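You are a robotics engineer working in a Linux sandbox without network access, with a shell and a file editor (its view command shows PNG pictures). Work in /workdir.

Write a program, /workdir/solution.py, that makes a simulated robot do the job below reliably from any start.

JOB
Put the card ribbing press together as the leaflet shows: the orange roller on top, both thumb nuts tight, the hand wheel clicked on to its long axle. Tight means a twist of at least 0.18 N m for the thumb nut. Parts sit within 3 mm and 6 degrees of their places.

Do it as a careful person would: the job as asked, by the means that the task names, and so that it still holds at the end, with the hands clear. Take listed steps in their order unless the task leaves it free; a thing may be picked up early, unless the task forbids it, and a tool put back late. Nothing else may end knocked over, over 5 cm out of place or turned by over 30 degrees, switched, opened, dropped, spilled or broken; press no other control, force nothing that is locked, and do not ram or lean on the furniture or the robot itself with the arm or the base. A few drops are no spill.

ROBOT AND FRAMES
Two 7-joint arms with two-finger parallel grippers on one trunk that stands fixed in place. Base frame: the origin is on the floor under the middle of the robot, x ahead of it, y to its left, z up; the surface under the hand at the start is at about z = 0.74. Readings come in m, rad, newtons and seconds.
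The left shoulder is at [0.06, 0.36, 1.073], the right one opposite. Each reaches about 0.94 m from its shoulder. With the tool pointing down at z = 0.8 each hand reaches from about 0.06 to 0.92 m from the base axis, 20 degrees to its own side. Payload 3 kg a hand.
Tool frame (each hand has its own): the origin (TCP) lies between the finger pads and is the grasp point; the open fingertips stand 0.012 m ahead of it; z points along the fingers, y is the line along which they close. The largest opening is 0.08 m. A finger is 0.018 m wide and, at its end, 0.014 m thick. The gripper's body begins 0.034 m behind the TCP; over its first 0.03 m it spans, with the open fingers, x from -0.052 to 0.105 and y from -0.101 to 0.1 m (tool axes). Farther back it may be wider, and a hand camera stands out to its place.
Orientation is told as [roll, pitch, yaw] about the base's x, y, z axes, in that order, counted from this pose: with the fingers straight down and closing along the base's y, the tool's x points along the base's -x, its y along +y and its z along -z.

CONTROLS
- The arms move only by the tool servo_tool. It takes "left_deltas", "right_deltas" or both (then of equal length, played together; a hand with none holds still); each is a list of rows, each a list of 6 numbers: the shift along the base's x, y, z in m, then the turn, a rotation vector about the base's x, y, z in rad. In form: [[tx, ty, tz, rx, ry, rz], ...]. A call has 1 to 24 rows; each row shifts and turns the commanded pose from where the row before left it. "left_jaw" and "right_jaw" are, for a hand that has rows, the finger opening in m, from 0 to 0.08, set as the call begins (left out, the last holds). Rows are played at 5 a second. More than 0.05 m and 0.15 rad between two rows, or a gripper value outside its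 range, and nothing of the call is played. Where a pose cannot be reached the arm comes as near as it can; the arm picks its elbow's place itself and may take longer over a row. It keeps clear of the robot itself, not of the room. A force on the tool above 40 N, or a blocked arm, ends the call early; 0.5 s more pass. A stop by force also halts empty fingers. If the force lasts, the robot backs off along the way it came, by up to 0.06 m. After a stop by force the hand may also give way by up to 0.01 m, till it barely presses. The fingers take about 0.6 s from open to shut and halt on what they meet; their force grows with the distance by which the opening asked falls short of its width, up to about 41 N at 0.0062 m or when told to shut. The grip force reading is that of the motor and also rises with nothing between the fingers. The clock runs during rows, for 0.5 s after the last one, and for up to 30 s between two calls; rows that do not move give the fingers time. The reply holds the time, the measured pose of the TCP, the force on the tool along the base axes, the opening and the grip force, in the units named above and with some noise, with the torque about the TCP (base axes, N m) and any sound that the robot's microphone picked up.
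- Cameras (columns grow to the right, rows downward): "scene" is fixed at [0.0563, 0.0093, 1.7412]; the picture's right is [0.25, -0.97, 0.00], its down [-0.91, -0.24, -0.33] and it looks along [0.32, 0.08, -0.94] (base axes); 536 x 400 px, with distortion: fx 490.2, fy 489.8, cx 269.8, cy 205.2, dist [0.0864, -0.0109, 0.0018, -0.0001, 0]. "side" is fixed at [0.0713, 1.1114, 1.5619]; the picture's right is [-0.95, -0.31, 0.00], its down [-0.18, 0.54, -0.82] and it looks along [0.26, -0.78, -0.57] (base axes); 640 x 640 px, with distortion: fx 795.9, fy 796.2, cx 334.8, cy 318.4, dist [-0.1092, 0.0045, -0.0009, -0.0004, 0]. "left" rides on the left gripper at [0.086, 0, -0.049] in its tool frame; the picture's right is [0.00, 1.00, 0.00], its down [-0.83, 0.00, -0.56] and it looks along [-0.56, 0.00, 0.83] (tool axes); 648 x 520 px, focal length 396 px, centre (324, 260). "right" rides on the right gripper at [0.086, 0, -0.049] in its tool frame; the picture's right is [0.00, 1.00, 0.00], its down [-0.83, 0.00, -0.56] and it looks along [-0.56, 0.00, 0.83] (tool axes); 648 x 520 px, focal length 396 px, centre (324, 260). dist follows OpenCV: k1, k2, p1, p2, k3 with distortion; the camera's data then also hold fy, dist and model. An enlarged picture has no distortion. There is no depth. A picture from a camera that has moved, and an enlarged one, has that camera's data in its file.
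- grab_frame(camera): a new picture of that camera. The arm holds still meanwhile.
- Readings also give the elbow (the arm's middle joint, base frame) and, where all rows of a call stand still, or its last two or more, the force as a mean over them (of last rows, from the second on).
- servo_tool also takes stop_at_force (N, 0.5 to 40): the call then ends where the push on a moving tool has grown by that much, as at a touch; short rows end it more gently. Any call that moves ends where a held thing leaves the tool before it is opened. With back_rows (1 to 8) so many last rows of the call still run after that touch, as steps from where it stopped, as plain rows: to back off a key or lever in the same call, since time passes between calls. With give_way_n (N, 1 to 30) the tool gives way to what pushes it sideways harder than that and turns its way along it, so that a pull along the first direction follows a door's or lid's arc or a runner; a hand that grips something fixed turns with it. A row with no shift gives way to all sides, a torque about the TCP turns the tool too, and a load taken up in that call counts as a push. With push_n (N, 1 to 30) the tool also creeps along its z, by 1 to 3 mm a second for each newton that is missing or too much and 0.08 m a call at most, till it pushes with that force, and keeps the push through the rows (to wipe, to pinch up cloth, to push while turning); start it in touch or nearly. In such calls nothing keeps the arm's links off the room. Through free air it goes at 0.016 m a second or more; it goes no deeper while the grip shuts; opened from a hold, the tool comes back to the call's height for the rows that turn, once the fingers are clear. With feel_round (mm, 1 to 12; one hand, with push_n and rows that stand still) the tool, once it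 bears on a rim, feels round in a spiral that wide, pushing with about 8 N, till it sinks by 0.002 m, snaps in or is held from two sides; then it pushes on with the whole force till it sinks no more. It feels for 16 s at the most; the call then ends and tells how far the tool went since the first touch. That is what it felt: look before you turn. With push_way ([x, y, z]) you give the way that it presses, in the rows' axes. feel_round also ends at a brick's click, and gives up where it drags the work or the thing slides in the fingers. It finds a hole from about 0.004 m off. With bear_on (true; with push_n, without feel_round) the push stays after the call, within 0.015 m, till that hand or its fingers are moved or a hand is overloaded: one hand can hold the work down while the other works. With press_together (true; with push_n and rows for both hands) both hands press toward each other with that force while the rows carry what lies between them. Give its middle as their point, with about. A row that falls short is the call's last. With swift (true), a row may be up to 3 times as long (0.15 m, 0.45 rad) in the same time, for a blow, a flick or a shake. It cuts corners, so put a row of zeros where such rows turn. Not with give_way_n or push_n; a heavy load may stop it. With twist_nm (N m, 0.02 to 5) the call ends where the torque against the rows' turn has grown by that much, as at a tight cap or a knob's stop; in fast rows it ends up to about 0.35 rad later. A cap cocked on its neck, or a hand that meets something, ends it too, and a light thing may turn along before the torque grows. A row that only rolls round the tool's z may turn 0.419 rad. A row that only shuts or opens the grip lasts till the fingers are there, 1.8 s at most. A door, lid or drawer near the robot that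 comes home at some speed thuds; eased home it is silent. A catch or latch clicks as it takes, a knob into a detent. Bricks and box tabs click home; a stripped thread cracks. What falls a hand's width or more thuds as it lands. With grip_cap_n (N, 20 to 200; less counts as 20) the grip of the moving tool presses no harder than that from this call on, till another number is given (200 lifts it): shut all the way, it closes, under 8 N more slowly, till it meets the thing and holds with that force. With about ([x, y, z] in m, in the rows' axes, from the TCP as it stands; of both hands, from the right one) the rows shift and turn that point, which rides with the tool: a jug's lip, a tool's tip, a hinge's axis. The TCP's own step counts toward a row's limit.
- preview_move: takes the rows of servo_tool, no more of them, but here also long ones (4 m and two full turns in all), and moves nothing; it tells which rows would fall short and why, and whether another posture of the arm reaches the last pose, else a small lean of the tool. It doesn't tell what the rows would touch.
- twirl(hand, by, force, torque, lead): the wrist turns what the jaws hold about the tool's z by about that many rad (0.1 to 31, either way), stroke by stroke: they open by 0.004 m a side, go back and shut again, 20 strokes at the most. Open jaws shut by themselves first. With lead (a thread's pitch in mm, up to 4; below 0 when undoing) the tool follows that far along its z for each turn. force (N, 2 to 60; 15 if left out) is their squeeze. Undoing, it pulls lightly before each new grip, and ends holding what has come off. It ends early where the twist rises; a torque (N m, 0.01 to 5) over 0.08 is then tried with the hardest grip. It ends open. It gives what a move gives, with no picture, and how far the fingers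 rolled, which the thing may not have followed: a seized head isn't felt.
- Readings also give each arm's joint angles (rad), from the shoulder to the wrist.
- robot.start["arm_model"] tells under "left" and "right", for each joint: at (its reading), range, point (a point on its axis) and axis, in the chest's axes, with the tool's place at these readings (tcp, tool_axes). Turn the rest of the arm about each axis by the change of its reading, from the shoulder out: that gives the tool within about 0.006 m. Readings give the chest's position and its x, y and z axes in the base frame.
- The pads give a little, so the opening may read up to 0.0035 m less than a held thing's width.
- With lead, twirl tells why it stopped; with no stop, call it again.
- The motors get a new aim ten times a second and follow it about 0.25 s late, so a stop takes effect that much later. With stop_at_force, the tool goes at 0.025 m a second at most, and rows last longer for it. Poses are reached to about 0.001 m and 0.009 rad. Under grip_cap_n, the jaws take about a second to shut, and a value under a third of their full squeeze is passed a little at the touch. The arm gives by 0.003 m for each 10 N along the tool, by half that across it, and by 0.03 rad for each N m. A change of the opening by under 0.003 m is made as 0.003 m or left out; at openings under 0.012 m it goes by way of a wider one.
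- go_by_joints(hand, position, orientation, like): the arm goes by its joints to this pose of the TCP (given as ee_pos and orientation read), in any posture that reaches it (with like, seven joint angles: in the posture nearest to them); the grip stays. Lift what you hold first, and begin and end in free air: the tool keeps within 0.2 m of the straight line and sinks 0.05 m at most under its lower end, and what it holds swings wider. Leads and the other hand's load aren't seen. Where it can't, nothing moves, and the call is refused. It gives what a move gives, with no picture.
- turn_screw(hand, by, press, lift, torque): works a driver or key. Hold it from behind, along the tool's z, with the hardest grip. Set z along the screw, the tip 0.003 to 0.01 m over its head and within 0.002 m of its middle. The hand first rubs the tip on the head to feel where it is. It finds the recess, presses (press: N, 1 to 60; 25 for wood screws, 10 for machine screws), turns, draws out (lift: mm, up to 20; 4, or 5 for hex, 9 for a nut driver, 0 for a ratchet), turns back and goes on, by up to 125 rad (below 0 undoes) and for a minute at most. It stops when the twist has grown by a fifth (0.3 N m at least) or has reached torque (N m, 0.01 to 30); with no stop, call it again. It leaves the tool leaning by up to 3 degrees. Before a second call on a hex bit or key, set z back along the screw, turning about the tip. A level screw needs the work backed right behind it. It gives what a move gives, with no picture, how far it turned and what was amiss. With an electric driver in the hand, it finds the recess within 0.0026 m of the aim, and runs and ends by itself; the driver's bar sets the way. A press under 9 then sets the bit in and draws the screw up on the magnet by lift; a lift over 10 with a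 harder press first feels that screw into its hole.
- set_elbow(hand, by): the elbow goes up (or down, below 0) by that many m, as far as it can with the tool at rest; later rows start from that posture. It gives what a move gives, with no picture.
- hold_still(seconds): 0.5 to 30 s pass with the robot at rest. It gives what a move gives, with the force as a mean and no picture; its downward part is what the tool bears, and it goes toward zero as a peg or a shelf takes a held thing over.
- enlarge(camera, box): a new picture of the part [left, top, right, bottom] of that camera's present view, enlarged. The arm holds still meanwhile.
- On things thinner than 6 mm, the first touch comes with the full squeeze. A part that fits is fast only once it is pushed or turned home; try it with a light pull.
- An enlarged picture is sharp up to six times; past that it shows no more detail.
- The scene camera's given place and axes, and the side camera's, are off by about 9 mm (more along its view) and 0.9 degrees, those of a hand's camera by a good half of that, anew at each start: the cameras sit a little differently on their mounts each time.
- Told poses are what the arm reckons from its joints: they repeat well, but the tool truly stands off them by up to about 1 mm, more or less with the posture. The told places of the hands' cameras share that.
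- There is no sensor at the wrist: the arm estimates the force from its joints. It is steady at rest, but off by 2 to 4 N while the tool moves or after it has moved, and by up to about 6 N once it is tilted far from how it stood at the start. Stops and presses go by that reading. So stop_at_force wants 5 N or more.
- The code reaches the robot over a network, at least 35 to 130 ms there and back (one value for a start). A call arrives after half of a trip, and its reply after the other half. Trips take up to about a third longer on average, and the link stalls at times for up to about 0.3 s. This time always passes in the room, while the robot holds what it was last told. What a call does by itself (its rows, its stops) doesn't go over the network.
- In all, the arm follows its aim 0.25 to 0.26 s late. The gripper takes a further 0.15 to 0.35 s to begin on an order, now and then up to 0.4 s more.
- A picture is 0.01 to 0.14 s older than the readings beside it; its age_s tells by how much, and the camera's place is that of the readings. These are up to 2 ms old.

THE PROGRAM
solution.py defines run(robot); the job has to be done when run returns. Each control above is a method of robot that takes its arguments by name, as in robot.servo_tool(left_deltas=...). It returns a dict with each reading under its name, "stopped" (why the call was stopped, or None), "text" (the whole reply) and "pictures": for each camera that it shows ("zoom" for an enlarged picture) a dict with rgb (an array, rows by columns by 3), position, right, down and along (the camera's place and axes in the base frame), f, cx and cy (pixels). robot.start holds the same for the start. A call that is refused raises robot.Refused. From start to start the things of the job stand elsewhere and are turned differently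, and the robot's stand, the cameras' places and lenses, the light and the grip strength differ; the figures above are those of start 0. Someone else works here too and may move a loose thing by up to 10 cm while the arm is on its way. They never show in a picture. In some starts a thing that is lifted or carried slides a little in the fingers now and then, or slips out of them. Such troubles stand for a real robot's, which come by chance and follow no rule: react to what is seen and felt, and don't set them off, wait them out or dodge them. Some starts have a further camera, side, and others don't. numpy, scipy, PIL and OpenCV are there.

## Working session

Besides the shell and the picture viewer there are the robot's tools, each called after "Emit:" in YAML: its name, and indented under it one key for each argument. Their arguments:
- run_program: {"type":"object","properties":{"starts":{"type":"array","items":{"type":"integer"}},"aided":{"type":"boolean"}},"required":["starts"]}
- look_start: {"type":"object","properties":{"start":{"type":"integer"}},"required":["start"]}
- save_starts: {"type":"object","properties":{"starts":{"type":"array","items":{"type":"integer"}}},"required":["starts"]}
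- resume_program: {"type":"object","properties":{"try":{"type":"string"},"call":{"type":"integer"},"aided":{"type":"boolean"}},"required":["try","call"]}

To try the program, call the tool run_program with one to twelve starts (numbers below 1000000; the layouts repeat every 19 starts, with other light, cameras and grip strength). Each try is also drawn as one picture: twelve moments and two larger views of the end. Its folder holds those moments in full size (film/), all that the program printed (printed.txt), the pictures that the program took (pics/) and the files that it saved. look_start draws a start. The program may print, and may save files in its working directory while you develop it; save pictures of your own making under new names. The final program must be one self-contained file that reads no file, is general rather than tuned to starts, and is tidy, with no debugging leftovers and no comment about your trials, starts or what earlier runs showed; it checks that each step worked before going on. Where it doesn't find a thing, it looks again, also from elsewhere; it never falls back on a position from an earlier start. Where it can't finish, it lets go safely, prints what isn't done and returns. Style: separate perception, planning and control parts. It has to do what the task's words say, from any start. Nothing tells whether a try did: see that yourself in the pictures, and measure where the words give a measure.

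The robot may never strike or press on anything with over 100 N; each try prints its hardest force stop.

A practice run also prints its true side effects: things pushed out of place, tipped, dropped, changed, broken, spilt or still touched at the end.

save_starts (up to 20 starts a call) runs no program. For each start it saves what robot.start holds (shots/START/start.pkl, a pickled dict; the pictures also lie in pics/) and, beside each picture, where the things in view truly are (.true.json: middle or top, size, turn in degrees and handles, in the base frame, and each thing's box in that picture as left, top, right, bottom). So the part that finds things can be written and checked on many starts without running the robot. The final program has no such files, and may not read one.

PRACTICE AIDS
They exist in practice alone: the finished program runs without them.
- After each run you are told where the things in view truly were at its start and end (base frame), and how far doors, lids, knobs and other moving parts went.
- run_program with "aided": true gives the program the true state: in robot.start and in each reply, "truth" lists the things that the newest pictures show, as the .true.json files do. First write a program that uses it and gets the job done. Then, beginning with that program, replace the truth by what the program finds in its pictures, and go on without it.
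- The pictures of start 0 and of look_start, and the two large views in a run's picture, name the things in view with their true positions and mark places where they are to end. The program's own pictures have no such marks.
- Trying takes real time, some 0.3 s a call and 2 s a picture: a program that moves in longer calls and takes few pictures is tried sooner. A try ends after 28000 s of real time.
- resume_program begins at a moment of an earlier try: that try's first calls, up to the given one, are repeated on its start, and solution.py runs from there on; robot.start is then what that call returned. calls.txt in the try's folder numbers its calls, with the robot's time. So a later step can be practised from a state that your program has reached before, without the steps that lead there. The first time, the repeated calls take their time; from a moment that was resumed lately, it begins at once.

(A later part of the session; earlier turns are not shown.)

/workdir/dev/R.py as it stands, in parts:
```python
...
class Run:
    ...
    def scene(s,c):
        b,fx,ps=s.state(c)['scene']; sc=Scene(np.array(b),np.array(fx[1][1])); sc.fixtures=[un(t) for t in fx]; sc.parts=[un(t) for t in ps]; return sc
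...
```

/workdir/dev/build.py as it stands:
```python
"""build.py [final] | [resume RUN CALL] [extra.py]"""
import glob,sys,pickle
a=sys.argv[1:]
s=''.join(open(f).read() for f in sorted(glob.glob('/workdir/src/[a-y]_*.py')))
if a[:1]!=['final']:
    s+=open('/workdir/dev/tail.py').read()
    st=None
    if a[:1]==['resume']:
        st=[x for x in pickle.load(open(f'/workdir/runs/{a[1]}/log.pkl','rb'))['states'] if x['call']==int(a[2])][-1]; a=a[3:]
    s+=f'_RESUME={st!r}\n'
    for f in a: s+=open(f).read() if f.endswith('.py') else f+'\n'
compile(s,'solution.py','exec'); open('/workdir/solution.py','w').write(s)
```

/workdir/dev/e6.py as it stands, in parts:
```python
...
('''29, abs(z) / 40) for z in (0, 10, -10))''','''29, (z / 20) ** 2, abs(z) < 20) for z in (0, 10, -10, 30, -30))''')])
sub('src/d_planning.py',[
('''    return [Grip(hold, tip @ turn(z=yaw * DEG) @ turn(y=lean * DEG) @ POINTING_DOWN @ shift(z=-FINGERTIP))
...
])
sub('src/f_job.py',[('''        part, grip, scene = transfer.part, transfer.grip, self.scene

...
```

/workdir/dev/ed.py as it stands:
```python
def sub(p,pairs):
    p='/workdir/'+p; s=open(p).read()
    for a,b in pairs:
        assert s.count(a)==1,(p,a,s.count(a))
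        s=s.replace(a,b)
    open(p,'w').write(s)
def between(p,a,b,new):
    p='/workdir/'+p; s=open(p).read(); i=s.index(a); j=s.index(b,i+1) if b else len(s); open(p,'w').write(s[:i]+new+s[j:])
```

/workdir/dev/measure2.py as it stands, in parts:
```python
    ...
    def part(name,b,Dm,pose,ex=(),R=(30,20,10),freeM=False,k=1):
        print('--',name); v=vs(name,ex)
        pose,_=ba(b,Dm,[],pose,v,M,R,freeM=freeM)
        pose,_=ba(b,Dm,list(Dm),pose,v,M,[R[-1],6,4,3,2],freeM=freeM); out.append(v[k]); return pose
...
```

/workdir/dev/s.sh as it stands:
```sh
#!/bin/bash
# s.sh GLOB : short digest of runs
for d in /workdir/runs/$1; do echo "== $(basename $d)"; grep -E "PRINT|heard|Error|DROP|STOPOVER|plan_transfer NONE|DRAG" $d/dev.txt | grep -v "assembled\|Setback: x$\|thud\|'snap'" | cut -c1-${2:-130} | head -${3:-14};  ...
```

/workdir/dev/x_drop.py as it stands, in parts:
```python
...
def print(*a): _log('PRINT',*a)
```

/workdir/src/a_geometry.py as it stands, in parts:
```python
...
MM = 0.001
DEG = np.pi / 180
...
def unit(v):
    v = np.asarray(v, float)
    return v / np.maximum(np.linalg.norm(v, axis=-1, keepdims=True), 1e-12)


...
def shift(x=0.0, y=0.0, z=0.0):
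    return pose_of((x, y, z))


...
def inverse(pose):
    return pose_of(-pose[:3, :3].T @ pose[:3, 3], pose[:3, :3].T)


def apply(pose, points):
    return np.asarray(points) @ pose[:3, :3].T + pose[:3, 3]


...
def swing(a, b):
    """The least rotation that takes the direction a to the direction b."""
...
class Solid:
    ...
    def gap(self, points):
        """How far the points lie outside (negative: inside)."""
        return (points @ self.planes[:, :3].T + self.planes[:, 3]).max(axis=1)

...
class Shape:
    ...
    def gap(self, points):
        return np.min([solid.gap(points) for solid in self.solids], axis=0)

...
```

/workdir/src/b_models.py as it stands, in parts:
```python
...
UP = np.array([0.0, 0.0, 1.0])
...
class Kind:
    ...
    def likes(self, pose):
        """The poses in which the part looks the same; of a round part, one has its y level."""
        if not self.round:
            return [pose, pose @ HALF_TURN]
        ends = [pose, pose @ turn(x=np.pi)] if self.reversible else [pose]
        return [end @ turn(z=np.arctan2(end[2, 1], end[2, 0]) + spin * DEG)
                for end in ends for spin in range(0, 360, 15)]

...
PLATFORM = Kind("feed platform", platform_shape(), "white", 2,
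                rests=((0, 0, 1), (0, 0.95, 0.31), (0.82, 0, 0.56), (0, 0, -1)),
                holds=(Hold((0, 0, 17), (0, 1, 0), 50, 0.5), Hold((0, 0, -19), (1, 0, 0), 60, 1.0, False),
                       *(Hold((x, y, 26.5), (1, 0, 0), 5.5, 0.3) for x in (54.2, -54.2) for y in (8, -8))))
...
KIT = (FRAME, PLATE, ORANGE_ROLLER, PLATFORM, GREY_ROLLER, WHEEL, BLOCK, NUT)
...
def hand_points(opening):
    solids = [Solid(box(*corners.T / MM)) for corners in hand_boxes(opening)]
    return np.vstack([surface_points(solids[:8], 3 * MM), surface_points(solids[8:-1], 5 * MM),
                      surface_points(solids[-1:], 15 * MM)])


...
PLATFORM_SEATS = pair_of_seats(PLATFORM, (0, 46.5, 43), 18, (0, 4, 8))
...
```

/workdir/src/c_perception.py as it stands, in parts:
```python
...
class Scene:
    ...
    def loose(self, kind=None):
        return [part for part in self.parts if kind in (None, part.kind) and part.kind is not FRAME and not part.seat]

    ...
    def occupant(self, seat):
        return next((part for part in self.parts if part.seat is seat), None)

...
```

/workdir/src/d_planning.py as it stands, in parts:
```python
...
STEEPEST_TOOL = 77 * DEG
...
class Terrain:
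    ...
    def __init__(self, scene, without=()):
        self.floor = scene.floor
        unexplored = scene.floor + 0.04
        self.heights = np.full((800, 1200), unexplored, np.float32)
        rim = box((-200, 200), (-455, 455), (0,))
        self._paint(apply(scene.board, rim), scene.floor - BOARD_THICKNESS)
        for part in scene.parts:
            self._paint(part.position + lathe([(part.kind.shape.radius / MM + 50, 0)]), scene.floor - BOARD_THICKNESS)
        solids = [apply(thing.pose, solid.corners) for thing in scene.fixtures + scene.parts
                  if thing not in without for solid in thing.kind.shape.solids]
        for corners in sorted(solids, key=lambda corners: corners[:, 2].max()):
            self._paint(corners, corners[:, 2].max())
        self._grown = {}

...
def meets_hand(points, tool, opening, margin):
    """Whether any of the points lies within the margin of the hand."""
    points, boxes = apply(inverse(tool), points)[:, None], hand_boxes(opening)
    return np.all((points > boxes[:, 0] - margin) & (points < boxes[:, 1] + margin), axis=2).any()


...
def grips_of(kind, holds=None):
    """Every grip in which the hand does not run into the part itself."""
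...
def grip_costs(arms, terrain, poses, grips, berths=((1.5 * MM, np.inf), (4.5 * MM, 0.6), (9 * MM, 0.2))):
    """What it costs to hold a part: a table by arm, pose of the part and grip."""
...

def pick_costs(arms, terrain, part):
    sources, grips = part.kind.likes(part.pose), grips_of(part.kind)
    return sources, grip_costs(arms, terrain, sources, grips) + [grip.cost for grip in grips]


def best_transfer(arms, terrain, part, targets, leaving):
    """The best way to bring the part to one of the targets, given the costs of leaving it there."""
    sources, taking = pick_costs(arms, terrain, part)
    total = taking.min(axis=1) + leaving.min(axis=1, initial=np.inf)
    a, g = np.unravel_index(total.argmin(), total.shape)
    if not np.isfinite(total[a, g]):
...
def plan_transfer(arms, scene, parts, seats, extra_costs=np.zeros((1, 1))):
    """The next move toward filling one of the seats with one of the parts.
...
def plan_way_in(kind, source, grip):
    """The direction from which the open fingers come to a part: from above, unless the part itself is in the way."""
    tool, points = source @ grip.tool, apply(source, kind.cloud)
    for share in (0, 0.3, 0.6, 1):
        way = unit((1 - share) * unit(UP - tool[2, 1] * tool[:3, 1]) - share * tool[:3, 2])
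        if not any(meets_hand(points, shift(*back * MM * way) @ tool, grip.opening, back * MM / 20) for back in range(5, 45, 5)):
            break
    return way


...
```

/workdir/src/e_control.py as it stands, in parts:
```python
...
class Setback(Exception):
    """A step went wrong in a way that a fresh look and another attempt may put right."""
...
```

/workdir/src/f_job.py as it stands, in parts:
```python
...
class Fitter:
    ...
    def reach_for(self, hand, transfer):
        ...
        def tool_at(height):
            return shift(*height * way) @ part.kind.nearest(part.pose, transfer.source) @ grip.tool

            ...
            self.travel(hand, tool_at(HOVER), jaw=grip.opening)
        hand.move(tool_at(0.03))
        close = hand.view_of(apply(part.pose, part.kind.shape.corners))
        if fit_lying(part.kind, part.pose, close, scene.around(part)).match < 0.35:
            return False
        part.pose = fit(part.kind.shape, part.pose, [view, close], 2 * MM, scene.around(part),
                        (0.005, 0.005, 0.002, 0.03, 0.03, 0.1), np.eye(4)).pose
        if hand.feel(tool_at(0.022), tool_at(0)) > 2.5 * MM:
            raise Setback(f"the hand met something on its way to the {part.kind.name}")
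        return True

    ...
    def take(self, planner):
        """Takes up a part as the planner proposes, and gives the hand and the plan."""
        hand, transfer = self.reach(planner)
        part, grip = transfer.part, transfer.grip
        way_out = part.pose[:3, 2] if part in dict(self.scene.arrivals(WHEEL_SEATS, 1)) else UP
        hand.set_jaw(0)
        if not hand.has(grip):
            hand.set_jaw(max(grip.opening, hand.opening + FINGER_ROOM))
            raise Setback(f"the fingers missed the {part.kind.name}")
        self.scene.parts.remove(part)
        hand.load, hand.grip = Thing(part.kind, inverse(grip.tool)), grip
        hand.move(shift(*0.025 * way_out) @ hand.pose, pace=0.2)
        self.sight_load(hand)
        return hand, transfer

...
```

```bash
cd /workdir; grep -n "^class \|^def \|^# ---" src/c_perception.py; sed -n '/^class Scene/,/^# ---/p' src/c_perception.py | head -150
```

```text
14:class View:
65:def sample(image, pixels):
72:# ---------- Fitting a model's edges to the edges in pictures
74:def visible_edges(shape, pose, view, others):
83:def match_edges(view, points, tangents, reach):
110:class Fit:
116:def best_fit(fits):
120:def fit(shape, pose, views, reach, others=(), slack=(0.02, 0.02, 0.02, 0.5, 0.5, 0.5), slack_axes=None, swell=0.2 * MM):
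158:# ---------- Searching for a shape whose pose is unknown
163:def edge_maps(image, mask=None):
184:def template(kind, pose, view):
205:def lying_orientations(kind, leaning):
216:def sweep(maps, pixels, bins, places):
225:def explained(kind, pose, view, inside):
238:def fit_lying(kind, pose, view, others):
243:def try_guess(kind, pose, view, mask, others):
261:def search(kind, view, mask, region, floor, leaning, others):
289:def search_depth(kind, found, view, mask, others):
297:# ---------- The hand camera's place, from the fingers that it shows
299:def fit_mount(wide, close_ups, opening):
327:# ---------- Colours, the board and the leaflet
329:def colour_masks(view):
348:def find_panel(kind, colour, views, height, xs, ys, yaws):
370:def find_board(views):
375:def find_leaflet(views, board):
381:# ---------- Telling the parts apart
383:def blobs(view, mask, scene):
398:def carry_over(mask, wide, close):
405:def long_axle_evidence(pose, view):
418:def bore_evidence(pose, view):
428:def right_way_round(kind, pose, view, known_axis=(0, 0, 0)):
439:def identify(kinds, view, mask, region, scene, others):
458:def find_parts(wide, enlarge, scene):
494:# ---------- Keeping track of known things
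496:def shortlist(shape, pose, guesses, step, view, others=()):
518:def find_again(part, view, scene):
531:def find_in_hand(load, view, tool):
547:def find_frame(scene, views, reach):
565:def find_in_seat(part, seat, view, scene):
580:def knocked_out(part, views, scene):
588:def find_on_stud(place, view):
594:# ---------- What is known of the table
596:class Scene:
class Scene:
    """The things on the table, as last seen. A part that is being carried is not among them."""

    def __init__(self, board, leaflet):
        self.board, self.leaflet = board, leaflet
        self.floor = board[2, 3]
        self.fixtures = [Thing(BOARD, board), Thing(LEAFLET_SPACE, leaflet)]
        self.parts = []

    @property
    def frame(self):
        return next((part for part in self.parts if part.kind is FRAME), None)

    @property
    def built_in(self):
        return [part for part in self.parts if part.seat]

    def beyond_board(self, point):
        return (np.abs(apply(inverse(self.board), point)[:2]) - BOARD_HALF).max()

    def on_table(self, points):
        """Which points lie over the open table, where a part could be."""
        local, by_leaflet = apply(inverse(self.board), points), apply(inverse(self.leaflet), points)
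        return ((local[..., 0] > -0.207) & (local[..., 0] < 0.42) & (np.abs(local[..., 1]) < 0.62)
                & ((by_leaflet[..., 0] < -0.005) | (np.abs(by_leaflet[..., 1]) > 0.22)))

    def by_the_frame(self, pose):
        return self.frame is not None and np.all(np.abs((inverse(self.frame.pose) @ pose)[:2, 3]) < FRAME.shape.high[:2] + 0.02)

    def ledges(self, eye, spot):
        """The height, if any, at which a part that shows from the eye toward this spot would lie on the press."""
        points = spot + np.outer(np.arange(0.11, 0.005, -0.002), (eye - spot) / (eye[2] - spot[2])) - 0.015 * UP
        inside = np.zeros(len(points), bool)
        for part in self.parts:
            if part.seat or part.kind is FRAME:
                inside |= part.kind.shape.gap(apply(inverse(part.pose), points)) < 0
        return points[inside, 2][:1].tolist()

    def loose(self, kind=None):
        return [part for part in self.parts if kind in (None, part.kind) and part.kind is not FRAME and not part.seat]

    def lying_on(self, part):
        """The loose parts that would be lifted with this one."""
        lifted = np.vstack([apply(raised(part.pose, by * MM), part.kind.cloud) for by in (7, 14, 21)])
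        return [other for other in self.loose() if other.is_near(part, 0)
                and other.kind.shape.gap(apply(inverse(other.pose), lifted)).min() < -2 * MM]

    def with_filled(self, seats):
        """The scene as it will be with these seats filled too."""
        later = copy.copy(self)
        later.parts = self.parts + [Thing(seat.kind, self.frame.pose @ seat.pose, seat) for seat in seats]
        return later

    def occupant(self, seat):
        return next((part for part in self.parts if part.seat is seat), None)

    def missing(self):
        return [kind for kind in KIT for _ in range(kind.count - sum(part.kind is kind for part in self.parts))]

    def fill_up(self, doubtful):
        """Takes the best of the doubtful finds for the parts that are still missing."""
        for _, thing in sorted(doubtful, key=lambda find: -find[0]):
            if thing.kind in self.missing() and all(distance(thing.pose, part.pose) > 0.02 for part in self.parts):
                self.parts.append(thing)

    def around(self, thing):
        """The bodies of the other parts that could hide some of this one."""
        return [part.body for part in self.parts if part.is_near(thing, 0.05)]

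    def follow_frame(self, found):
        """Moves the frame to a fit if that is convincing, and tells whether it is. A long move needs more proof."""
        if found.edges < 40 or found.match < np.interp(distance(found.pose, self.frame.pose), (2 * MM, 0.01), (0.32, 0.5)):
            return False
        self.frame.pose = found.pose
        for part in self.built_in:
            part.pose = found.pose @ part.seat.pose
        return True

    def arrivals(self, seats, share):
        """The loose parts that have no more than this share of their way into a free seat left, with the seats."""
        for seat in seats:
            for part in self.loose(seat.kind):
                at = inverse(self.frame.pose) @ part.pose
                gap = np.clip((at - seat.pose)[:3, 3] @ seat.way_out, 0, share * seat.depth)
                if (not self.occupant(seat) and distance(at, shift(*gap * seat.way_out) @ seat.pose) < 4 * MM
                        and part.kind.turned(at, seat.pose) < 8 * DEG):
                    yield part, seat

    def note_seated(self, part, seat):
        part.seat, part.pose = seat, self.frame.pose @ seat.pose

    def note_cradles(self):
        """The rollers and the wheel come in cradles, which stay where they are."""
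        self.fixtures += [Thing(CRADLES[part.kind], part.kind.likes(part.pose)[0])
                          for part in self.parts if part.kind in CRADLES]
```

```bash
cd /workdir/dev; python - <<'E'
from ed import *
sub('src/c_perception.py',[("""        self.parts = []

    @property
    def frame(self):""","""        self.parts = []
        self.failed_grips = []  # poses of the tool at which a part could not be taken

    @property
    def frame(self):""")])
sub('src/d_planning.py',[("""        self.floor = scene.floor
        unexplored""","""        self.floor, self.failed_grips = scene.floor, scene.failed_grips
        unexplored"""),
("""def pick_costs(arms, terrain, part):
    sources, grips = part.kind.likes(part.pose), grips_of(part.kind)
    return sources, grip_costs(arms, terrain, sources, grips) + [grip.cost for grip in grips]
""","""def pick_costs(arms, terrain, part):
    \"\"\"The poses that the part may be taken to have, and the table of costs for taking it up.\"\"\"
    sources, grips = part.kind.likes(part.pose), grips_of(part.kind)
    costs = grip_costs(arms, terrain, sources, grips) + [grip.cost for grip in grips]
    for failed in terrain.failed_grips:
        tools = inverse(failed) @ np.array(sources)[:, None] @ np.array([grip.tool for grip in grips])
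        costs += 3 * ((np.linalg.norm(tools[..., :3, 3], axis=-1) < 8 * MM) & (tools[..., 2, 2] > np.cos(20 * DEG))
                      & (np.abs(tools[..., 1, 1]) > np.cos(20 * DEG)))
    return sources, costs
"""),
("""        if not any(meets_hand(points, shift(*back * MM * way) @ tool, grip.opening, back * MM / 20) for back in range(5, 45, 5)):
            break
""","""        if not any(meets_hand(points, shift(*back * way) @ tool, grip.opening, min(back / 7, 3.5 * MM))
                   for back in np.arange(0.005, 0.045, 0.005)):
            break
""")])
sub('src/f_job.py',[("""            raise Setback(f"the hand met something on its way to the {part.kind.name}")""","""            scene.failed_grips.append(tool_at(0))
            raise Setback(f"the hand met something on its way to the {part.kind.name}")"""),
("""            raise Setback(f"the fingers missed the {part.kind.name}")""","""            self.scene.failed_grips.append(hand.pose)
            raise Setback(f"the fingers missed the {part.kind.name}")""")])
E
cat > t_way.py <<'E'
from R import *
import collections
for kind in KIT[1:]:
    for rest in kind.rests:
        c=collections.Counter()
        for src in kind.likes(swing(unit(rest),UP))[:1]:
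            for g in grips_of(kind):
                t=src@g.tool
                if -t[2,2]>np.cos(STEEPEST_TOOL) and abs(t[2,1])<0.55:
                    w=plan_way_in(kind,src,g); c[(int(round(np.degrees(np.arccos(np.clip(-t[2,2],-1,1))))),int(round(np.degrees(np.arccos(np.clip(w[2],-1,1))))))]+=1
        print(kind.name,rest,{k:v for k,v in sorted(c.items()) if k[1]},sum(c.values()))
E
python t_way.py | cut -c1-260; cat truth.py | head -20
```

```text
top plate (0, 0, 1) {(45, 27): 1, (45, 45): 1} 212
top plate (0, 0, -1) {(45, 45): 4} 232
orange roller (1, 0, 0) {} 141
feed platform (0, 0, 1) {(60, 60): 4, (75, 75): 8} 216
feed platform (0, 0.95, 0.31) {} 134
feed platform (0.82, 0, 0.56) {} 20
feed platform (0, 0, -1) {} 44
grey roller (1, 0, 0) {} 148
hand wheel (1, 0, 0) {} 44
hand wheel (0, 0, 1) {} 44
hand wheel (0, 0, -1) {} 44
bearing block (0, 0, 1) {} 264
bearing block (1, 0, 0) {} 176
bearing block (0, 1, 0) {} 88
bearing block (0, 0, -1) {} 264
thumb nut (0, 0, 1) {} 88
thumb nut (0.6, 0, 0.8) {} 80
thumb nut (0, 0, -1) {} 88
thumb nut (1, 0, 0) {} 88
from S import *
import json
def kind_of(t):
    n=t['name']
    if 'roller' in n: return ORANGE_ROLLER if t['size'][2]>0.19 else GREY_ROLLER
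    return {k.name:k for k in KIT}.get(n)
def arms_of(d):
    chest=pose_of(d['chest position'],np.transpose(d['chest axes']))
    return [Arm(h,d['arm_model'][h],chest) for h in HANDS]
```

```bash
cd /workdir/dev; cat > t_106b.py <<'E'
from R import *
r=Run('027_start106'); sc=r.scene(23)
seats=[s for s in PLATFORM_SEATS if not sc.occupant(s)]
for i in range(4):
    t=plan_transfer(r.arms,sc,sc.loose(PLATFORM),seats); w=plan_way_in(PLATFORM,t.source,t.grip); tool=t.source@t.grip.tool
    P=hand_points(t.grip.opening)
    print(round(t.cost,1),t.arm.name,t.grip.hold.point,bool(t.seat),w,[round(PLATFORM.shape.gap(apply(inverse(t.source)@shift(*b*MM*w)@tool,P)).min()*1000,1) for b in range(0,45,5)])
    sc.failed_grips.append(tool)
E
python t_106b.py; cd ..; python dev/build.py
```

```text
3.4 right (54.2, -8, 26.5) True [ 0.1  -0.58  0.81] [np.float64(0.8), np.float64(2.6), np.float64(4.5), np.float64(4.9), np.float64(4.9), np.float64(4.9), np.float64(5.0), np.float64(7.8), np.float64(10.5)]
4.7 right (-54.2, 8, 26.5) True [ 0.08 -0.48  0.87] [np.float64(1.4), np.float64(2.7), np.float64(4.0), np.float64(4.9), np.float64(4.9), np.float64(4.9), np.float64(4.9), np.float64(8.1), np.float64(11.7)]
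5.1 right (54.2, 8, 26.5) True [ 0.08 -0.45  0.89] [np.float64(2.9), np.float64(4.0), np.float64(4.9), np.float64(4.9), np.float64(4.9), np.float64(4.9), np.float64(7.0), np.float64(9.8), np.float64(14.7)]
5.1 right (-54.2, -8, 26.5) True [ 0.08 -0.45  0.89] [np.float64(2.9), np.float64(4.0), np.float64(4.9), np.float64(4.9), np.float64(4.9), np.float64(4.9), np.float64(4.9), np.float64(4.9), np.float64(4.9)]
```

Emit:
run_program:
  starts: [67,68,69,70,71,72,73,74,75,76]

```text
start 67: the program ran to its end; ended at 948 s after 327 calls; force stops 0; side effects: none; picture: runs/028_start67/film.png
truly, at the start (base frame, m): press frame middle [0.507, 0.114, 0.802], turned 74.0 degrees; bearing block middle [0.24, 0.154, 0.758], turned 161.0 degrees; bearing block middle [0.485, 0.304, 0.763], turned -30.0 degrees; bearing block middle [0.583, 0.252, 0.763], turned 179.0 degrees; bearing block middle [0.324, 0.235, 0.763], turned -130.0 degrees; ribbed roller middle [0.37, 0.37, 0.765], turned -1.0 degrees; ribbed roller middle [0.37, -0.179, 0.765], turned 3.0 degrees; feed platform middle [0.487, 0.477, 0.777], turned 68.0 degrees; feed platform middle [0.289, -0.124, 0.777], turned 55.0 degrees; top plate middle [0.335, 0.1, 0.756], turned -90.0 degrees; thumb nut middle [0.571, 0.444, 0.755], turned -68.0 degrees; thumb nut middle [0.248, 0.015, 0.751], turned 116.0 degrees; hand wheel middle [0.455, -0.23, 0.776], turned -90.0 degrees; black project board middle [0.425, 0.1, 0.751], turned -90.0 degrees; ribbing press leaflet middle [0.758, 0.098, 0.873], turned -101.0 degrees; folded teal t-shirt middle [0.596, -0.482, 0.771], turned -89.0 degrees
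truly, at the end (base frame, m): press frame middle [0.507, 0.115, 0.802], turned 74.0 degrees; bearing block middle [0.486, 0.043, 0.817], turned -106.0 degrees; bearing block middle [0.527, 0.187, 0.817], turned -105.0 degrees; bearing block middle [0.527, 0.187, 0.787], turned -105.0 degrees; bearing block middle [0.487, 0.042, 0.787], turned 75.0 degrees; ribbed roller middle [0.507, 0.114, 0.792], turned -16.0 degrees; ribbed roller middle [0.504, 0.107, 0.822], turned -15.0 degrees; feed platform middle [0.461, 0.128, 0.791], turned 74.0 degrees; feed platform middle [0.552, 0.103, 0.791], turned 75.0 degrees; top plate middle [0.507, 0.115, 0.84], turned -105.0 degrees; thumb nut middle [0.505, 0.037, 0.855], turned -134.0 degrees; thumb nut middle [0.508, 0.192, 0.855], turned -98.0 degrees; hand wheel middle [0.479, 0.016, 0.822], turned -15.0 degrees
The press is assembled.

start 68: the program ran to its end; ended at 927 s after 307 calls; force stops 0; side effects: none; picture: runs/028_start68/film.png
truly, at the start (base frame, m): press frame middle [0.496, 0.057, 0.802], turned -170.0 degrees; bearing block middle [0.518, 0.426, 0.763], turned 73.0 degrees; bearing block middle [0.308, 0.345, 0.763], turned -29.0 degrees; bearing block middle [0.35, 0.246, 0.763], turned 127.0 degrees; bearing block middle [0.51, 0.293, 0.763], turned -36.0 degrees; ribbed roller middle [0.37, 0.37, 0.765], turned 0.0 degrees; ribbed roller middle [0.37, -0.179, 0.765], turned 7.0 degrees; feed platform middle [0.476, 0.497, 0.777], turned -168.0 degrees; feed platform middle [0.566, -0.216, 0.777], turned -54.0 degrees; top plate middle [0.288, 0.065, 0.756], turned 95.0 degrees; thumb nut middle [0.262, 0.253, 0.755], turned 47.0 degrees; thumb nut middle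 [0.584, 0.181, 0.755], turned -95.0 degrees; hand wheel middle [0.455, -0.23, 0.776], turned -92.0 degrees; ribbing press leaflet middle [0.75, 0.164, 0.873], turned -91.0 degrees; black project board middle [0.425, 0.1, 0.751], turned -90.0 degrees; folded teal t-shirt middle [0.595, -0.482, 0.771], turned -89.0 degrees
truly, at the end (base frame, m): press frame middle [0.496, 0.057, 0.802], turned -170.0 degrees; bearing block middle [0.422, 0.043, 0.817], turned 10.0 degrees; bearing block middle [0.57, 0.071, 0.817], turned -169.0 degrees; bearing block middle [0.423, 0.044, 0.787], turned -170.0 degrees; bearing block middle [0.57, 0.07, 0.787], turned -170.0 degrees; ribbed roller middle [0.496, 0.057, 0.792], turned -80.0 degrees; ribbed roller middle [0.487, 0.055, 0.822], turned 101.0 degrees; feed platform middle [0.504, 0.011, 0.791], turned 10.0 degrees; feed platform middle [0.487, 0.103, 0.791], turned 11.0 degrees; top plate middle [0.495, 0.057, 0.84], turned 10.0 degrees; thumb nut middle [0.566, 0.089, 0.855], turned -71.0 degrees; thumb nut middle [0.426, 0.024, 0.855], turned -89.0 degrees; hand wheel middle [0.394, 0.038, 0.822], turned 100.0 degrees
The press is assembled.

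start 69: the program ran to its end; ended at 1139 s after 357 calls; force stops 0; side effects: none; picture: runs/028_start69/film.png
truly, at the start (base frame, m): press frame middle [0.595, -0.219, 0.802], turned -89.0 degrees; bearing block middle [0.343, 0.102, 0.759], turned 88.0 degrees; bearing block middle [0.594, 0.192, 0.763], turned 70.0 degrees; bearing block middle [0.52, 0.335, 0.763], turned 27.0 degrees; bearing block middle [0.673, 0.305, 0.763], turned -124.0 degrees; ribbed roller middle [0.473, 0.24, 0.765], turned 4.0 degrees; ribbed roller middle [0.47, -0.309, 0.765], turned 9.0 degrees; feed platform middle [0.602, 0.122, 0.777], turned -9.0 degrees; feed platform middle [0.745, -0.38, 0.761], turned 111.0 degrees; top plate middle [0.42, -0.015, 0.756], turned 60.0 degrees; thumb nut middle [0.382, 0.148, 0.755], turned -15.0 degrees; thumb nut middle [0.379, -0.228, 0.755], turned 27.0 degrees; hand wheel middle [0.554, -0.361, 0.776], turned -92.0 degrees; ribbing press leaflet middle [0.818, -0.063, 0.873], turned -89.0 degrees; black project board middle [0.526, -0.031, 0.751], turned -90.0 degrees
truly, at the end (base frame, m): press frame middle [0.595, -0.219, 0.802], turned -88.0 degrees; bearing block middle [0.597, -0.293, 0.787], turned -89.0 degrees; bearing block middle [0.593, -0.143, 0.817], turned 91.0 degrees; bearing block middle [0.597, -0.294, 0.817], turned -89.0 degrees; bearing block middle [0.593, -0.143, 0.787], turned -89.0 degrees; ribbed roller middle [0.595, -0.219, 0.792], turned 1.0 degrees; ribbed roller middle [0.595, -0.227, 0.822], turned 1.0 degrees; feed platform middle [0.641, -0.217, 0.791], turned -88.0 degrees; feed platform middle [0.548, -0.22, 0.791], turned 91.0 degrees; top plate middle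 [0.595, -0.219, 0.84], turned 91.0 degrees; thumb nut middle [0.616, -0.293, 0.855], turned -95.0 degrees; thumb nut middle [0.573, -0.144, 0.855], turned 36.0 degrees; hand wheel middle [0.597, -0.321, 0.822], turned -179.0 degrees
Setback: the feed platform is not where it was
The press is assembled.

start 70: the program ran to its end; ended at 1096 s after 353 calls; force stops 0; side effects: none; picture: runs/028_start70/film.png
truly, at the start (base frame, m): press frame middle [0.623, -0.023, 0.802], turned 8.0 degrees; bearing block middle [0.595, 0.103, 0.763], turned -118.0 degrees; bearing block middle [0.44, 0.272, 0.763], turned 104.0 degrees; bearing block middle [0.625, 0.292, 0.763], turned 167.0 degrees; bearing block middle [0.571, 0.376, 0.763], turned -57.0 degrees; ribbed roller middle [0.52, 0.32, 0.765], turned 2.0 degrees; ribbed roller middle [0.52, -0.229, 0.765], turned 9.0 degrees; feed platform middle [0.737, 0.342, 0.777], turned -102.0 degrees; feed platform middle [0.738, -0.247, 0.777], turned 107.0 degrees; top plate middle [0.416, -0.032, 0.756], turned 82.0 degrees; thumb nut middle [0.577, 0.425, 0.755], turned -4.0 degrees; thumb nut middle [0.715, 0.093, 0.755], turned 80.0 degrees; hand wheel middle [0.605, -0.28, 0.776], turned -92.0 degrees; black project board middle [0.575, 0.05, 0.751], turned -90.0 degrees; folded teal t-shirt middle [0.745, -0.532, 0.771], turned -89.0 degrees; ribbing press leaflet middle [0.913, 0.07, 0.873], turned -84.0 degrees
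truly, at the end (base frame, m): press frame middle [0.623, -0.022, 0.802], turned 8.0 degrees; bearing block middle [0.549, -0.033, 0.787], turned -172.0 degrees; bearing block middle [0.698, -0.012, 0.787], turned -172.0 degrees; bearing block middle [0.549, -0.033, 0.817], turned 8.0 degrees; bearing block middle [0.698, -0.013, 0.817], turned 8.0 degrees; ribbed roller middle [0.623, -0.022, 0.792], turned -82.0 degrees; ribbed roller middle [0.614, -0.024, 0.822], turned 98.0 degrees; feed platform middle [0.629, -0.069, 0.791], turned -172.0 degrees; feed platform middle [0.617, 0.024, 0.791], turned -172.0 degrees; top plate middle [0.623, -0.023, 0.84], turned -172.0 degrees; thumb nut middle [0.695, 0.007, 0.855], turned -55.0 degrees; thumb nut middle [0.551, -0.052, 0.855], turned 112.0 degrees; hand wheel middle [0.52, -0.036, 0.822], turned -82.0 degrees
Setback: stopped in row 23 (left hand): the held thing left the tool
The press is assembled.

start 71: the program ran to its end; ended at 876 s after 299 calls; force stops 0; side effects: none; picture: runs/028_start71/film.png
truly, at the start (base frame, m): press frame middle [0.518, 0.029, 0.802], turned 12.0 degrees; bearing block middle [0.494, 0.374, 0.763], turned 157.0 degrees; bearing block middle [0.624, 0.258, 0.763], turned 154.0 degrees; bearing block middle [0.501, -0.104, 0.763], turned 121.0 degrees; bearing block middle [0.523, 0.145, 0.763], turned -91.0 degrees; ribbed roller middle [0.42, 0.27, 0.765], turned -2.0 degrees; ribbed roller middle [0.42, -0.279, 0.765], turned 5.0 degrees; feed platform middle [0.608, 0.356, 0.777], turned -153.0 degrees; feed platform middle [0.634, -0.291, 0.777], turned -52.0 degrees; top plate middle [0.336, -0.079, 0.756], turned 100.0 degrees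; thumb nut middle [0.348, 0.066, 0.755], turned 147.0 degrees; thumb nut middle [0.591, -0.152, 0.755], turned -54.0 degrees; hand wheel middle [0.505, -0.33, 0.776], turned -92.0 degrees; ribbing press leaflet middle [0.813, 0.01, 0.873], turned -85.0 degrees; folded teal t-shirt middle [0.646, -0.582, 0.771], turned -89.0 degrees; black project board middle [0.475, 0.0, 0.751], turned -90.0 degrees
truly, at the end (base frame, m): press frame middle [0.518, 0.029, 0.802], turned 12.0 degrees; bearing block middle [0.592, 0.044, 0.817], turned 11.0 degrees; bearing block middle [0.592, 0.044, 0.787], turned -169.0 degrees; bearing block middle [0.444, 0.014, 0.817], turned -169.0 degrees; bearing block middle [0.445, 0.014, 0.787], turned 11.0 degrees; ribbed roller middle [0.518, 0.029, 0.792], turned 101.0 degrees; ribbed roller middle [0.509, 0.027, 0.822], turned -79.0 degrees; feed platform middle [0.528, -0.017, 0.791], turned -169.0 degrees; feed platform middle [0.509, 0.075, 0.791], turned 12.0 degrees; top plate middle [0.518, 0.029, 0.84], turned -168.0 degrees; thumb nut middle [0.588, 0.063, 0.855], turned 159.0 degrees; thumb nut middle [0.449, -0.005, 0.855], turned -65.0 degrees; hand wheel middle [0.416, 0.009, 0.822], turned 101.0 degrees
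The press is assembled.

start 72: the program ran to its end; ended at 1111 s after 425 calls; force stops 0; side effects: none; picture: runs/028_start72/film.png
truly, at the start (base frame, m): press frame middle [0.579, 0.002, 0.802], turned -90.0 degrees; bearing block middle [0.609, 0.127, 0.763], turned -88.0 degrees; bearing block middle [0.514, 0.175, 0.763], turned -86.0 degrees; bearing block middle [0.597, 0.427, 0.763], turned -49.0 degrees; bearing block middle [0.476, 0.401, 0.763], turned -173.0 degrees; ribbed roller middle [0.462, 0.271, 0.765], turned -1.0 degrees; ribbed roller middle [0.466, -0.278, 0.765], turned 5.0 degrees; feed platform middle [0.621, 0.306, 0.777], turned 94.0 degrees; feed platform middle [0.596, -0.242, 0.777], turned 113.0 degrees; top plate middle [0.429, 0.001, 0.756], turned -90.0 degrees; thumb nut middle [0.352, -0.037, 0.755], turned -78.0 degrees; thumb nut middle [0.417, -0.176, 0.755], turned 164.0 degrees; hand wheel middle [0.551, -0.328, 0.776], turned -93.0 degrees; ribbing press leaflet middle [0.829, -0.104, 0.873], turned -83.0 degrees; black project board middle [0.519, 0.002, 0.751], turned -90.0 degrees; folded teal t-shirt middle [0.695, -0.582, 0.771], turned -89.0 degrees
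truly, at the end (base frame, m): press frame middle [0.579, 0.002, 0.802], turned -90.0 degrees; bearing block middle [0.579, -0.072, 0.817], turned -89.0 degrees; bearing block middle [0.578, 0.077, 0.787], turned -90.0 degrees; bearing block middle [0.579, -0.072, 0.787], turned -90.0 degrees; bearing block middle [0.578, 0.078, 0.817], turned -89.0 degrees; ribbed roller middle [0.579, 0.002, 0.792], turned 0.0 degrees; ribbed roller middle [0.578, -0.005, 0.822], turned 1.0 degrees; feed platform middle [0.531, 0.002, 0.791], turned 90.0 degrees; feed platform middle [0.625, 0.002, 0.791], turned 90.0 degrees; top plate middle [0.579, 0.002, 0.84], turned 91.0 degrees; thumb nut middle [0.599, -0.073, 0.855], turned -64.0 degrees; thumb nut middle [0.559, 0.077, 0.855], turned -179.0 degrees; hand wheel middle [0.579, -0.1, 0.822], turned 2.0 degrees
Setback: stopped in row 18 (left hand): the held thing left the tool
Setback: the thumb nut is not where it was
Setback: the thumb nut is not where it was
Setback: the thumb nut is not where it was
Setback: the thumb nut is not where it was
The press is assembled.

start 73: the program ran to its end; ended at 1405 s after 560 calls; force stops 0; side effects: none; picture: runs/028_start73/film.png
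truly, at the start (base frame, m): press frame middle [0.593, 0.072, 0.802], turned 8.0 degrees; bearing block middle [0.71, 0.429, 0.759], turned 94.0 degrees; bearing block middle [0.52, 0.426, 0.763], turned 1.0 degrees; bearing block middle [0.538, 0.246, 0.763], turned -168.0 degrees; bearing block middle [0.632, 0.254, 0.763], turned 11.0 degrees; ribbed roller middle [0.47, 0.37, 0.765], turned 1.0 degrees; ribbed roller middle [0.47, -0.179, 0.765], turned 5.0 degrees; feed platform middle [0.585, 0.569, 0.761], turned 9.0 degrees; feed platform middle [0.601, -0.141, 0.777], turned 87.0 degrees; top plate middle [0.435, 0.1, 0.756], turned -90.0 degrees; thumb nut middle [0.357, -0.057, 0.755], turned 131.0 degrees; thumb nut middle [0.396, -0.201, 0.755], turned 113.0 degrees; hand wheel middle [0.555, -0.23, 0.776], turned -92.0 degrees; black project board middle [0.525, 0.1, 0.751], turned -90.0 degrees; folded teal t-shirt middle [0.696, -0.482, 0.771], turned -89.0 degrees; ribbing press leaflet middle [0.827, 0.117, 0.873], turned -89.0 degrees
truly, at the end (base frame, m): press frame middle [0.594, 0.073, 0.802], turned 8.0 degrees; bearing block middle [0.669, 0.083, 0.817], turned 8.0 degrees; bearing block middle [0.519, 0.063, 0.817], turned -172.0 degrees; bearing block middle [0.669, 0.084, 0.787], turned -172.0 degrees; bearing block middle [0.52, 0.063, 0.787], turned 8.0 degrees; ribbed roller middle [0.594, 0.073, 0.792], turned -82.0 degrees; ribbed roller middle [0.583, 0.071, 0.822], turned -82.0 degrees; feed platform middle [0.601, 0.027, 0.791], turned 8.0 degrees; feed platform middle [0.588, 0.12, 0.791], turned -172.0 degrees; top plate middle [0.595, 0.074, 0.84], turned -172.0 degrees; thumb nut middle [0.523, 0.044, 0.855],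 turned 146.0 degrees; thumb nut middle [0.666, 0.103, 0.855], turned 138.0 degrees; hand wheel middle [0.489, 0.058, 0.822], turned -82.0 degrees
Setback: the grey roller has slid too far in the fingers
Setback: the feed platform does not go in
Setback: stopped in row 5 (right hand): the held thing left the tool
Setback: the feed platform does not go in
Setback: stopped in row 5 (right hand): the held thing left the tool
The press is assembled.

start 74: the program ran to its end; ended at 1247 s after 455 calls; force stops 0; side effects: none; picture: runs/028_start74/film.png
truly, at the start (base frame, m): press frame middle [0.547, 0.057, 0.802], turned -70.0 degrees; bearing block middle [0.465, 0.409, 0.763], turned 84.0 degrees; bearing block middle [0.29, 0.22, 0.759], turned 137.0 degrees; bearing block middle [0.676, 0.288, 0.753], turned 162.0 degrees; bearing block middle [0.656, 0.402, 0.76], turned -69.0 degrees; ribbed roller middle [0.42, 0.32, 0.765], turned -1.0 degrees; ribbed roller middle [0.42, -0.229, 0.765], turned 3.0 degrees; feed platform middle [0.571, 0.479, 0.777], turned -73.0 degrees; feed platform middle [0.616, -0.218, 0.777], turned -179.0 degrees; top plate middle [0.377, 0.071, 0.756], turned 83.0 degrees; thumb nut middle [0.586, 0.267, 0.755], turned 125.0 degrees; thumb nut middle [0.353, -0.22, 0.755], turned -2.0 degrees; hand wheel middle [0.505, -0.28, 0.776], turned -92.0 degrees; black project board middle [0.475, 0.05, 0.751], turned -90.0 degrees; folded teal t-shirt middle [0.645, -0.532, 0.771], turned -89.0 degrees; folded teal t-shirt middle [0.648, -0.528, 0.75], turned -91.0 degrees
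truly, at the end (base frame, m): press frame middle [0.546, 0.057, 0.802], turned -70.0 degrees; bearing block middle [0.572, -0.013, 0.787], turned 110.0 degrees; bearing block middle [0.572, -0.013, 0.817], turned -70.0 degrees; bearing block middle [0.52, 0.128, 0.817], turned -70.0 degrees; bearing block middle [0.521, 0.128, 0.787], turned -70.0 degrees; ribbed roller middle [0.547, 0.057, 0.792], turned 20.0 degrees; ribbed roller middle [0.549, 0.049, 0.822], turned 20.0 degrees; feed platform middle [0.59, 0.074, 0.791], turned -70.0 degrees; feed platform middle [0.502, 0.042, 0.791], turned -70.0 degrees; top plate middle [0.546, 0.057, 0.84], turned 110.0 degrees; thumb nut middle [0.59, -0.006, 0.855], turned 83.0 degrees; thumb nut middle [0.503, 0.121, 0.855], turned 28.0 degrees; hand wheel middle [0.581, -0.04, 0.822], turned -163.0 degrees
Setback: the bearing block is not where it was
Setback: stopped in row 10 (left hand): the held thing left the tool
Setback: stopped in row 7 (left hand): the held thing left the tool
Setback: stopped in row 17 (left hand): the held thing left the tool
The press is assembled.

start 75: the program ran to its end; ended at 659 s after 349 calls; force stops 0; side effects: none; picture: runs/028_start75/film.png
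truly, at the start (base frame, m): press frame middle [0.526, 0.064, 0.802], turned -89.0 degrees; bearing block middle [0.634, 0.052, 0.763], turned -157.0 degrees; bearing block middle [0.473, 0.248, 0.763], turned -4.0 degrees; bearing block middle [0.456, 0.424, 0.763], turned 119.0 degrees; bearing block middle [0.474, 0.352, 0.763], turned -160.0 degrees; ribbed roller middle [0.406, 0.332, 0.765], turned 0.0 degrees; ribbed roller middle [0.417, -0.217, 0.765], turned 3.0 degrees; feed platform middle [0.617, 0.448, 0.777], turned 143.0 degrees; feed platform middle [0.652, -0.256, 0.775], turned 13.0 degrees; top plate middle [0.385, 0.071, 0.756], turned 74.0 degrees; thumb nut middle [0.562, 0.213, 0.755], turned 153.0 degrees; thumb nut middle [0.608, -0.336, 0.755], turned 50.0 degrees; hand wheel middle [0.503, -0.266, 0.776], turned -93.0 degrees; ribbing press leaflet middle [0.815, 0.013, 0.873], turned -94.0 degrees; black project board middle [0.466, 0.063, 0.751], turned -89.0 degrees; folded teal t-shirt middle [0.645, -0.532, 0.771], turned -89.0 degrees
truly, at the end (base frame, m): press frame middle [0.526, 0.064, 0.802], turned -89.0 degrees; bearing block middle [0.528, -0.011, 0.817], turned -89.0 degrees; bearing block middle [0.528, -0.011, 0.787], turned -89.0 degrees; bearing block middle [0.526, 0.139, 0.787], turned 91.0 degrees; bearing block middle [0.525, 0.139, 0.817], turned -89.0 degrees; ribbed roller middle [0.527, 0.064, 0.792], turned 1.0 degrees; ribbed roller middle [0.527, 0.055, 0.822], turned 1.0 degrees; feed platform middle [0.574, 0.065, 0.791], turned 91.0 degrees; feed platform middle [0.479, 0.063, 0.791], turned 90.0 degrees; top plate middle [0.526, 0.064, 0.84], turned 91.0 degrees; thumb nut middle [0.562,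 0.213, 0.755], turned 153.0 degrees; thumb nut middle [0.608, -0.336, 0.755], turned 50.0 degrees; hand wheel middle [0.503, -0.266, 0.776], turned -111.0 degrees
Setback: the thumb nut is not where it was
Setback: the thumb nut is not where it was
Setback: the thumb nut is not where it was
Setback: the thumb nut is not where it was
Setback: the thumb nut is not where it was
Setback: the thumb nut is not where it was
Setback: the thumb nut is not where it was
Not finished. Still to be fitted: hand wheel, thumb nut

start 76: the program ran to its end; ended at 866 s after 291 calls; force stops 0; side effects: none; picture: runs/028_start76/film.png
truly, at the start (base frame, m): press frame middle [0.484, 0.109, 0.802], turned -89.0 degrees; bearing block middle [0.569, 0.462, 0.763], turned 138.0 degrees; bearing block middle [0.277, 0.354, 0.763], turned 74.0 degrees; bearing block middle [0.582, 0.236, 0.763], turned -116.0 degrees; bearing block middle [0.272, 0.304, 0.763], turned 58.0 degrees; ribbed roller middle [0.364, 0.377, 0.765], turned 0.0 degrees; ribbed roller middle [0.374, -0.172, 0.765], turned 6.0 degrees; feed platform middle [0.456, 0.443, 0.777], turned -16.0 degrees; feed platform middle [0.587, -0.173, 0.777], turned 17.0 degrees; top plate middle [0.352, 0.037, 0.756], turned 89.0 degrees; thumb nut middle [0.362, 0.251, 0.755], turned 39.0 degrees; thumb nut middle [0.277, 0.097, 0.755], turned -108.0 degrees; hand wheel middle [0.46, -0.222, 0.776], turned -92.0 degrees; ribbing press leaflet middle [0.765, 0.145, 0.873], turned -87.0 degrees; folded teal t-shirt middle [0.596, -0.482, 0.771], turned -89.0 degrees; black project board middle [0.424, 0.108, 0.751], turned -89.0 degrees
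truly, at the end (base frame, m): press frame middle [0.483, 0.109, 0.802], turned -89.0 degrees; bearing block middle [0.482, 0.184, 0.787], turned 91.0 degrees; bearing block middle [0.485, 0.034, 0.817], turned 91.0 degrees; bearing block middle [0.486, 0.034, 0.787], turned -89.0 degrees; bearing block middle [0.482, 0.184, 0.817], turned 91.0 degrees; ribbed roller middle [0.483, 0.11, 0.792], turned 1.0 degrees; ribbed roller middle [0.483, 0.1, 0.822], turned -179.0 degrees; feed platform middle [0.436, 0.107, 0.791], turned -89.0 degrees; feed platform middle [0.53, 0.11, 0.791], turned 91.0 degrees; top plate middle [0.483, 0.109, 0.84], turned 92.0 degrees; thumb nut middle [0.462, 0.183, 0.855], turned 2.0 degrees; thumb nut middle [0.505, 0.034, 0.855], turned -143.0 degrees; hand wheel middle [0.485, 0.006, 0.822], turned -179.0 degrees
The press is assembled.
```

```bash
cd /workdir; dev/s.sh '028_*'
```

```text
== 028_start67
[143 254s] plan_transfer bearing block 3.1 right hold [9 0 8] gc 0.5 tilt 8 30 slide 0 STOPOVER (4s)
[178 328s] plan_transfer hand wheel 4.1 left hold [0 0 0] gc 0.0 tilt 1 0 slide 0 STOPOVER (4s)
[241 612s] plan_transfer thumb nut 4.3 right hold [0 0 6] gc 0.0 tilt 2 45 slide 0 STOPOVER 
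== 028_start68
[157 285s] plan_transfer NONE (11s)
[225 597s] plan_transfer thumb nut 3.5 right hold [0 0 6] gc 0.9 tilt 15 15 slide 0 STOPOVER 
== 028_start69
[116 213s] PRINT Setback: the feed platform is not where it was
[136 222s] plan_transfer feed platform 3.9 right hold [54  8 26] gc 0.3 tilt 3 3 slide 0 STOPOVER (13s)
[203 386s] plan_transfer hand wheel 4.0 right hold [0 0 0] gc 0.0 tilt 14 15 slide 0 STOPOVER (4s)
== 028_start70
[153 275s] PRINT Setback: stopped in row 23 (left hand): the held thing left the tool
[190 338s] plan_transfer NONE (11s)
[190 338s] plan_transfer hand wheel 7.6 right hold [0 0 0] gc 0.0 tilt 1 0 slide 0 STOPOVER (4s)
[297 968s] plan_transfer hand wheel 7.7 right hold [0 0 0] gc 0.0 tilt 1 0 slide 0 STOPOVER (4s)
== 028_start71
[163 284s] plan_transfer NONE (10s)
== 028_start72
[46 70s] PRINT Setback: stopped in row 18 (left hand): the held thing left the tool
[194 313s] plan_transfer bearing block 3.0 left hold [9 0 8] gc 0.5 tilt 15 15 slide 0 STOPOVER (4s)
[226 377s] plan_transfer hand wheel 3.8 right hold [0 0 0] gc 0.0 tilt 1 0 slide 0 STOPOVER (4s)
[270 496s] PRINT Setback: the thumb nut is not where it was
[316 743s] PRINT Setback: the thumb nut is not where it was
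[331 768s] PRINT Setback: the thumb nut is not where it was
[347 796s] PRINT Setback: the thumb nut is not where it was
== 028_start73
[85 150s] PRINT Setback: the grey roller has slid too far in the fingers
[160 292s] PRINT Setback: the feed platform does not go in
[191 340s] PRINT Setback: stopped in row 5 (right hand): the held thing left the tool
[240 417s] PRINT Setback: the feed platform does not go in
[275 470s] PRINT Setback: stopped in row 5 (right hand): the held thing left the tool
[395 670s] plan_transfer NONE (9s)
[395 670s] plan_transfer hand wheel 6.1 left hold [0 0 0] gc 0.0 tilt 1 0 slide 0 STOPOVER (4s)
[496 1270s] plan_transfer hand wheel 7.0 left hold [0 0 0] gc 0.0 tilt 1 0 slide 0 STOPOVER (3s)
== 028_start74
[36 64s] PRINT Setback: the bearing block is not where it was
[84 145s] PRINT Setback: stopped in row 10 (left hand): the held thing left the tool
[117 194s] PRINT Setback: stopped in row 7 (left hand): the held thing left the tool
[209 359s] plan_transfer bearing block 3.2 right hold [9 0 8] gc 0.5 tilt 7 30 slide 0 STOPOVER (8s)
[243 436s] plan_transfer bearing block 7.3 left hold [9 0 8] gc 0.5 tilt 2 0 slide 0 STOPOVER (16s)
[254 480s] PRINT Setback: stopped in row 17 (left hand): the held thing left the tool
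[274 491s] plan_transfer bearing block 5.6 left hold [9 0 8] gc 0.5 tilt 30 60 slide 0 STOPOVER (3s)
[311 589s] plan_transfer hand wheel 4.0 left hold [0 0 0] gc 0.0 tilt 1 0 slide 0 STOPOVER (3s)
== 028_start75
[145 260s] plan_transfer bearing block 2.9 right hold [9 0 8] gc 0.5 tilt 15 15 slide 0 STOPOVER (4s)
[149 277s] plan_transfer bearing block 2.9 right hold [9 0 8] gc 0.5 tilt 15 15 slide 0 STOPOVER (4s)
[180 338s] plan_transfer hand wheel 3.9 left hold [0 0 0] gc 0.0 tilt 1 0 slide 0 STOPOVER (4s)
[219 430s] PRINT Setback: the thumb nut is not where it was
[240 464s] PRINT Setback: the thumb nut is not where it was
[260 499s] PRINT Setback: the thumb nut is not where it was
[281 537s] PRINT Setback: the thumb nut is not where it was
[303 576s] PRINT Setback: the thumb nut is not where it was
[326 616s] PRINT Setback: the thumb nut is not where it was
[347 652s] PRINT Setback: the thumb nut is not where it was
[349 659s] PRINT Not finished. Still to be fitted: hand wheel, thumb nut
== 028_start76
[158 274s] plan_transfer hand wheel 4.1 left hold [0 0 0] gc 0.0 tilt 1 0 slide 0 STOPOVER (4s)
```

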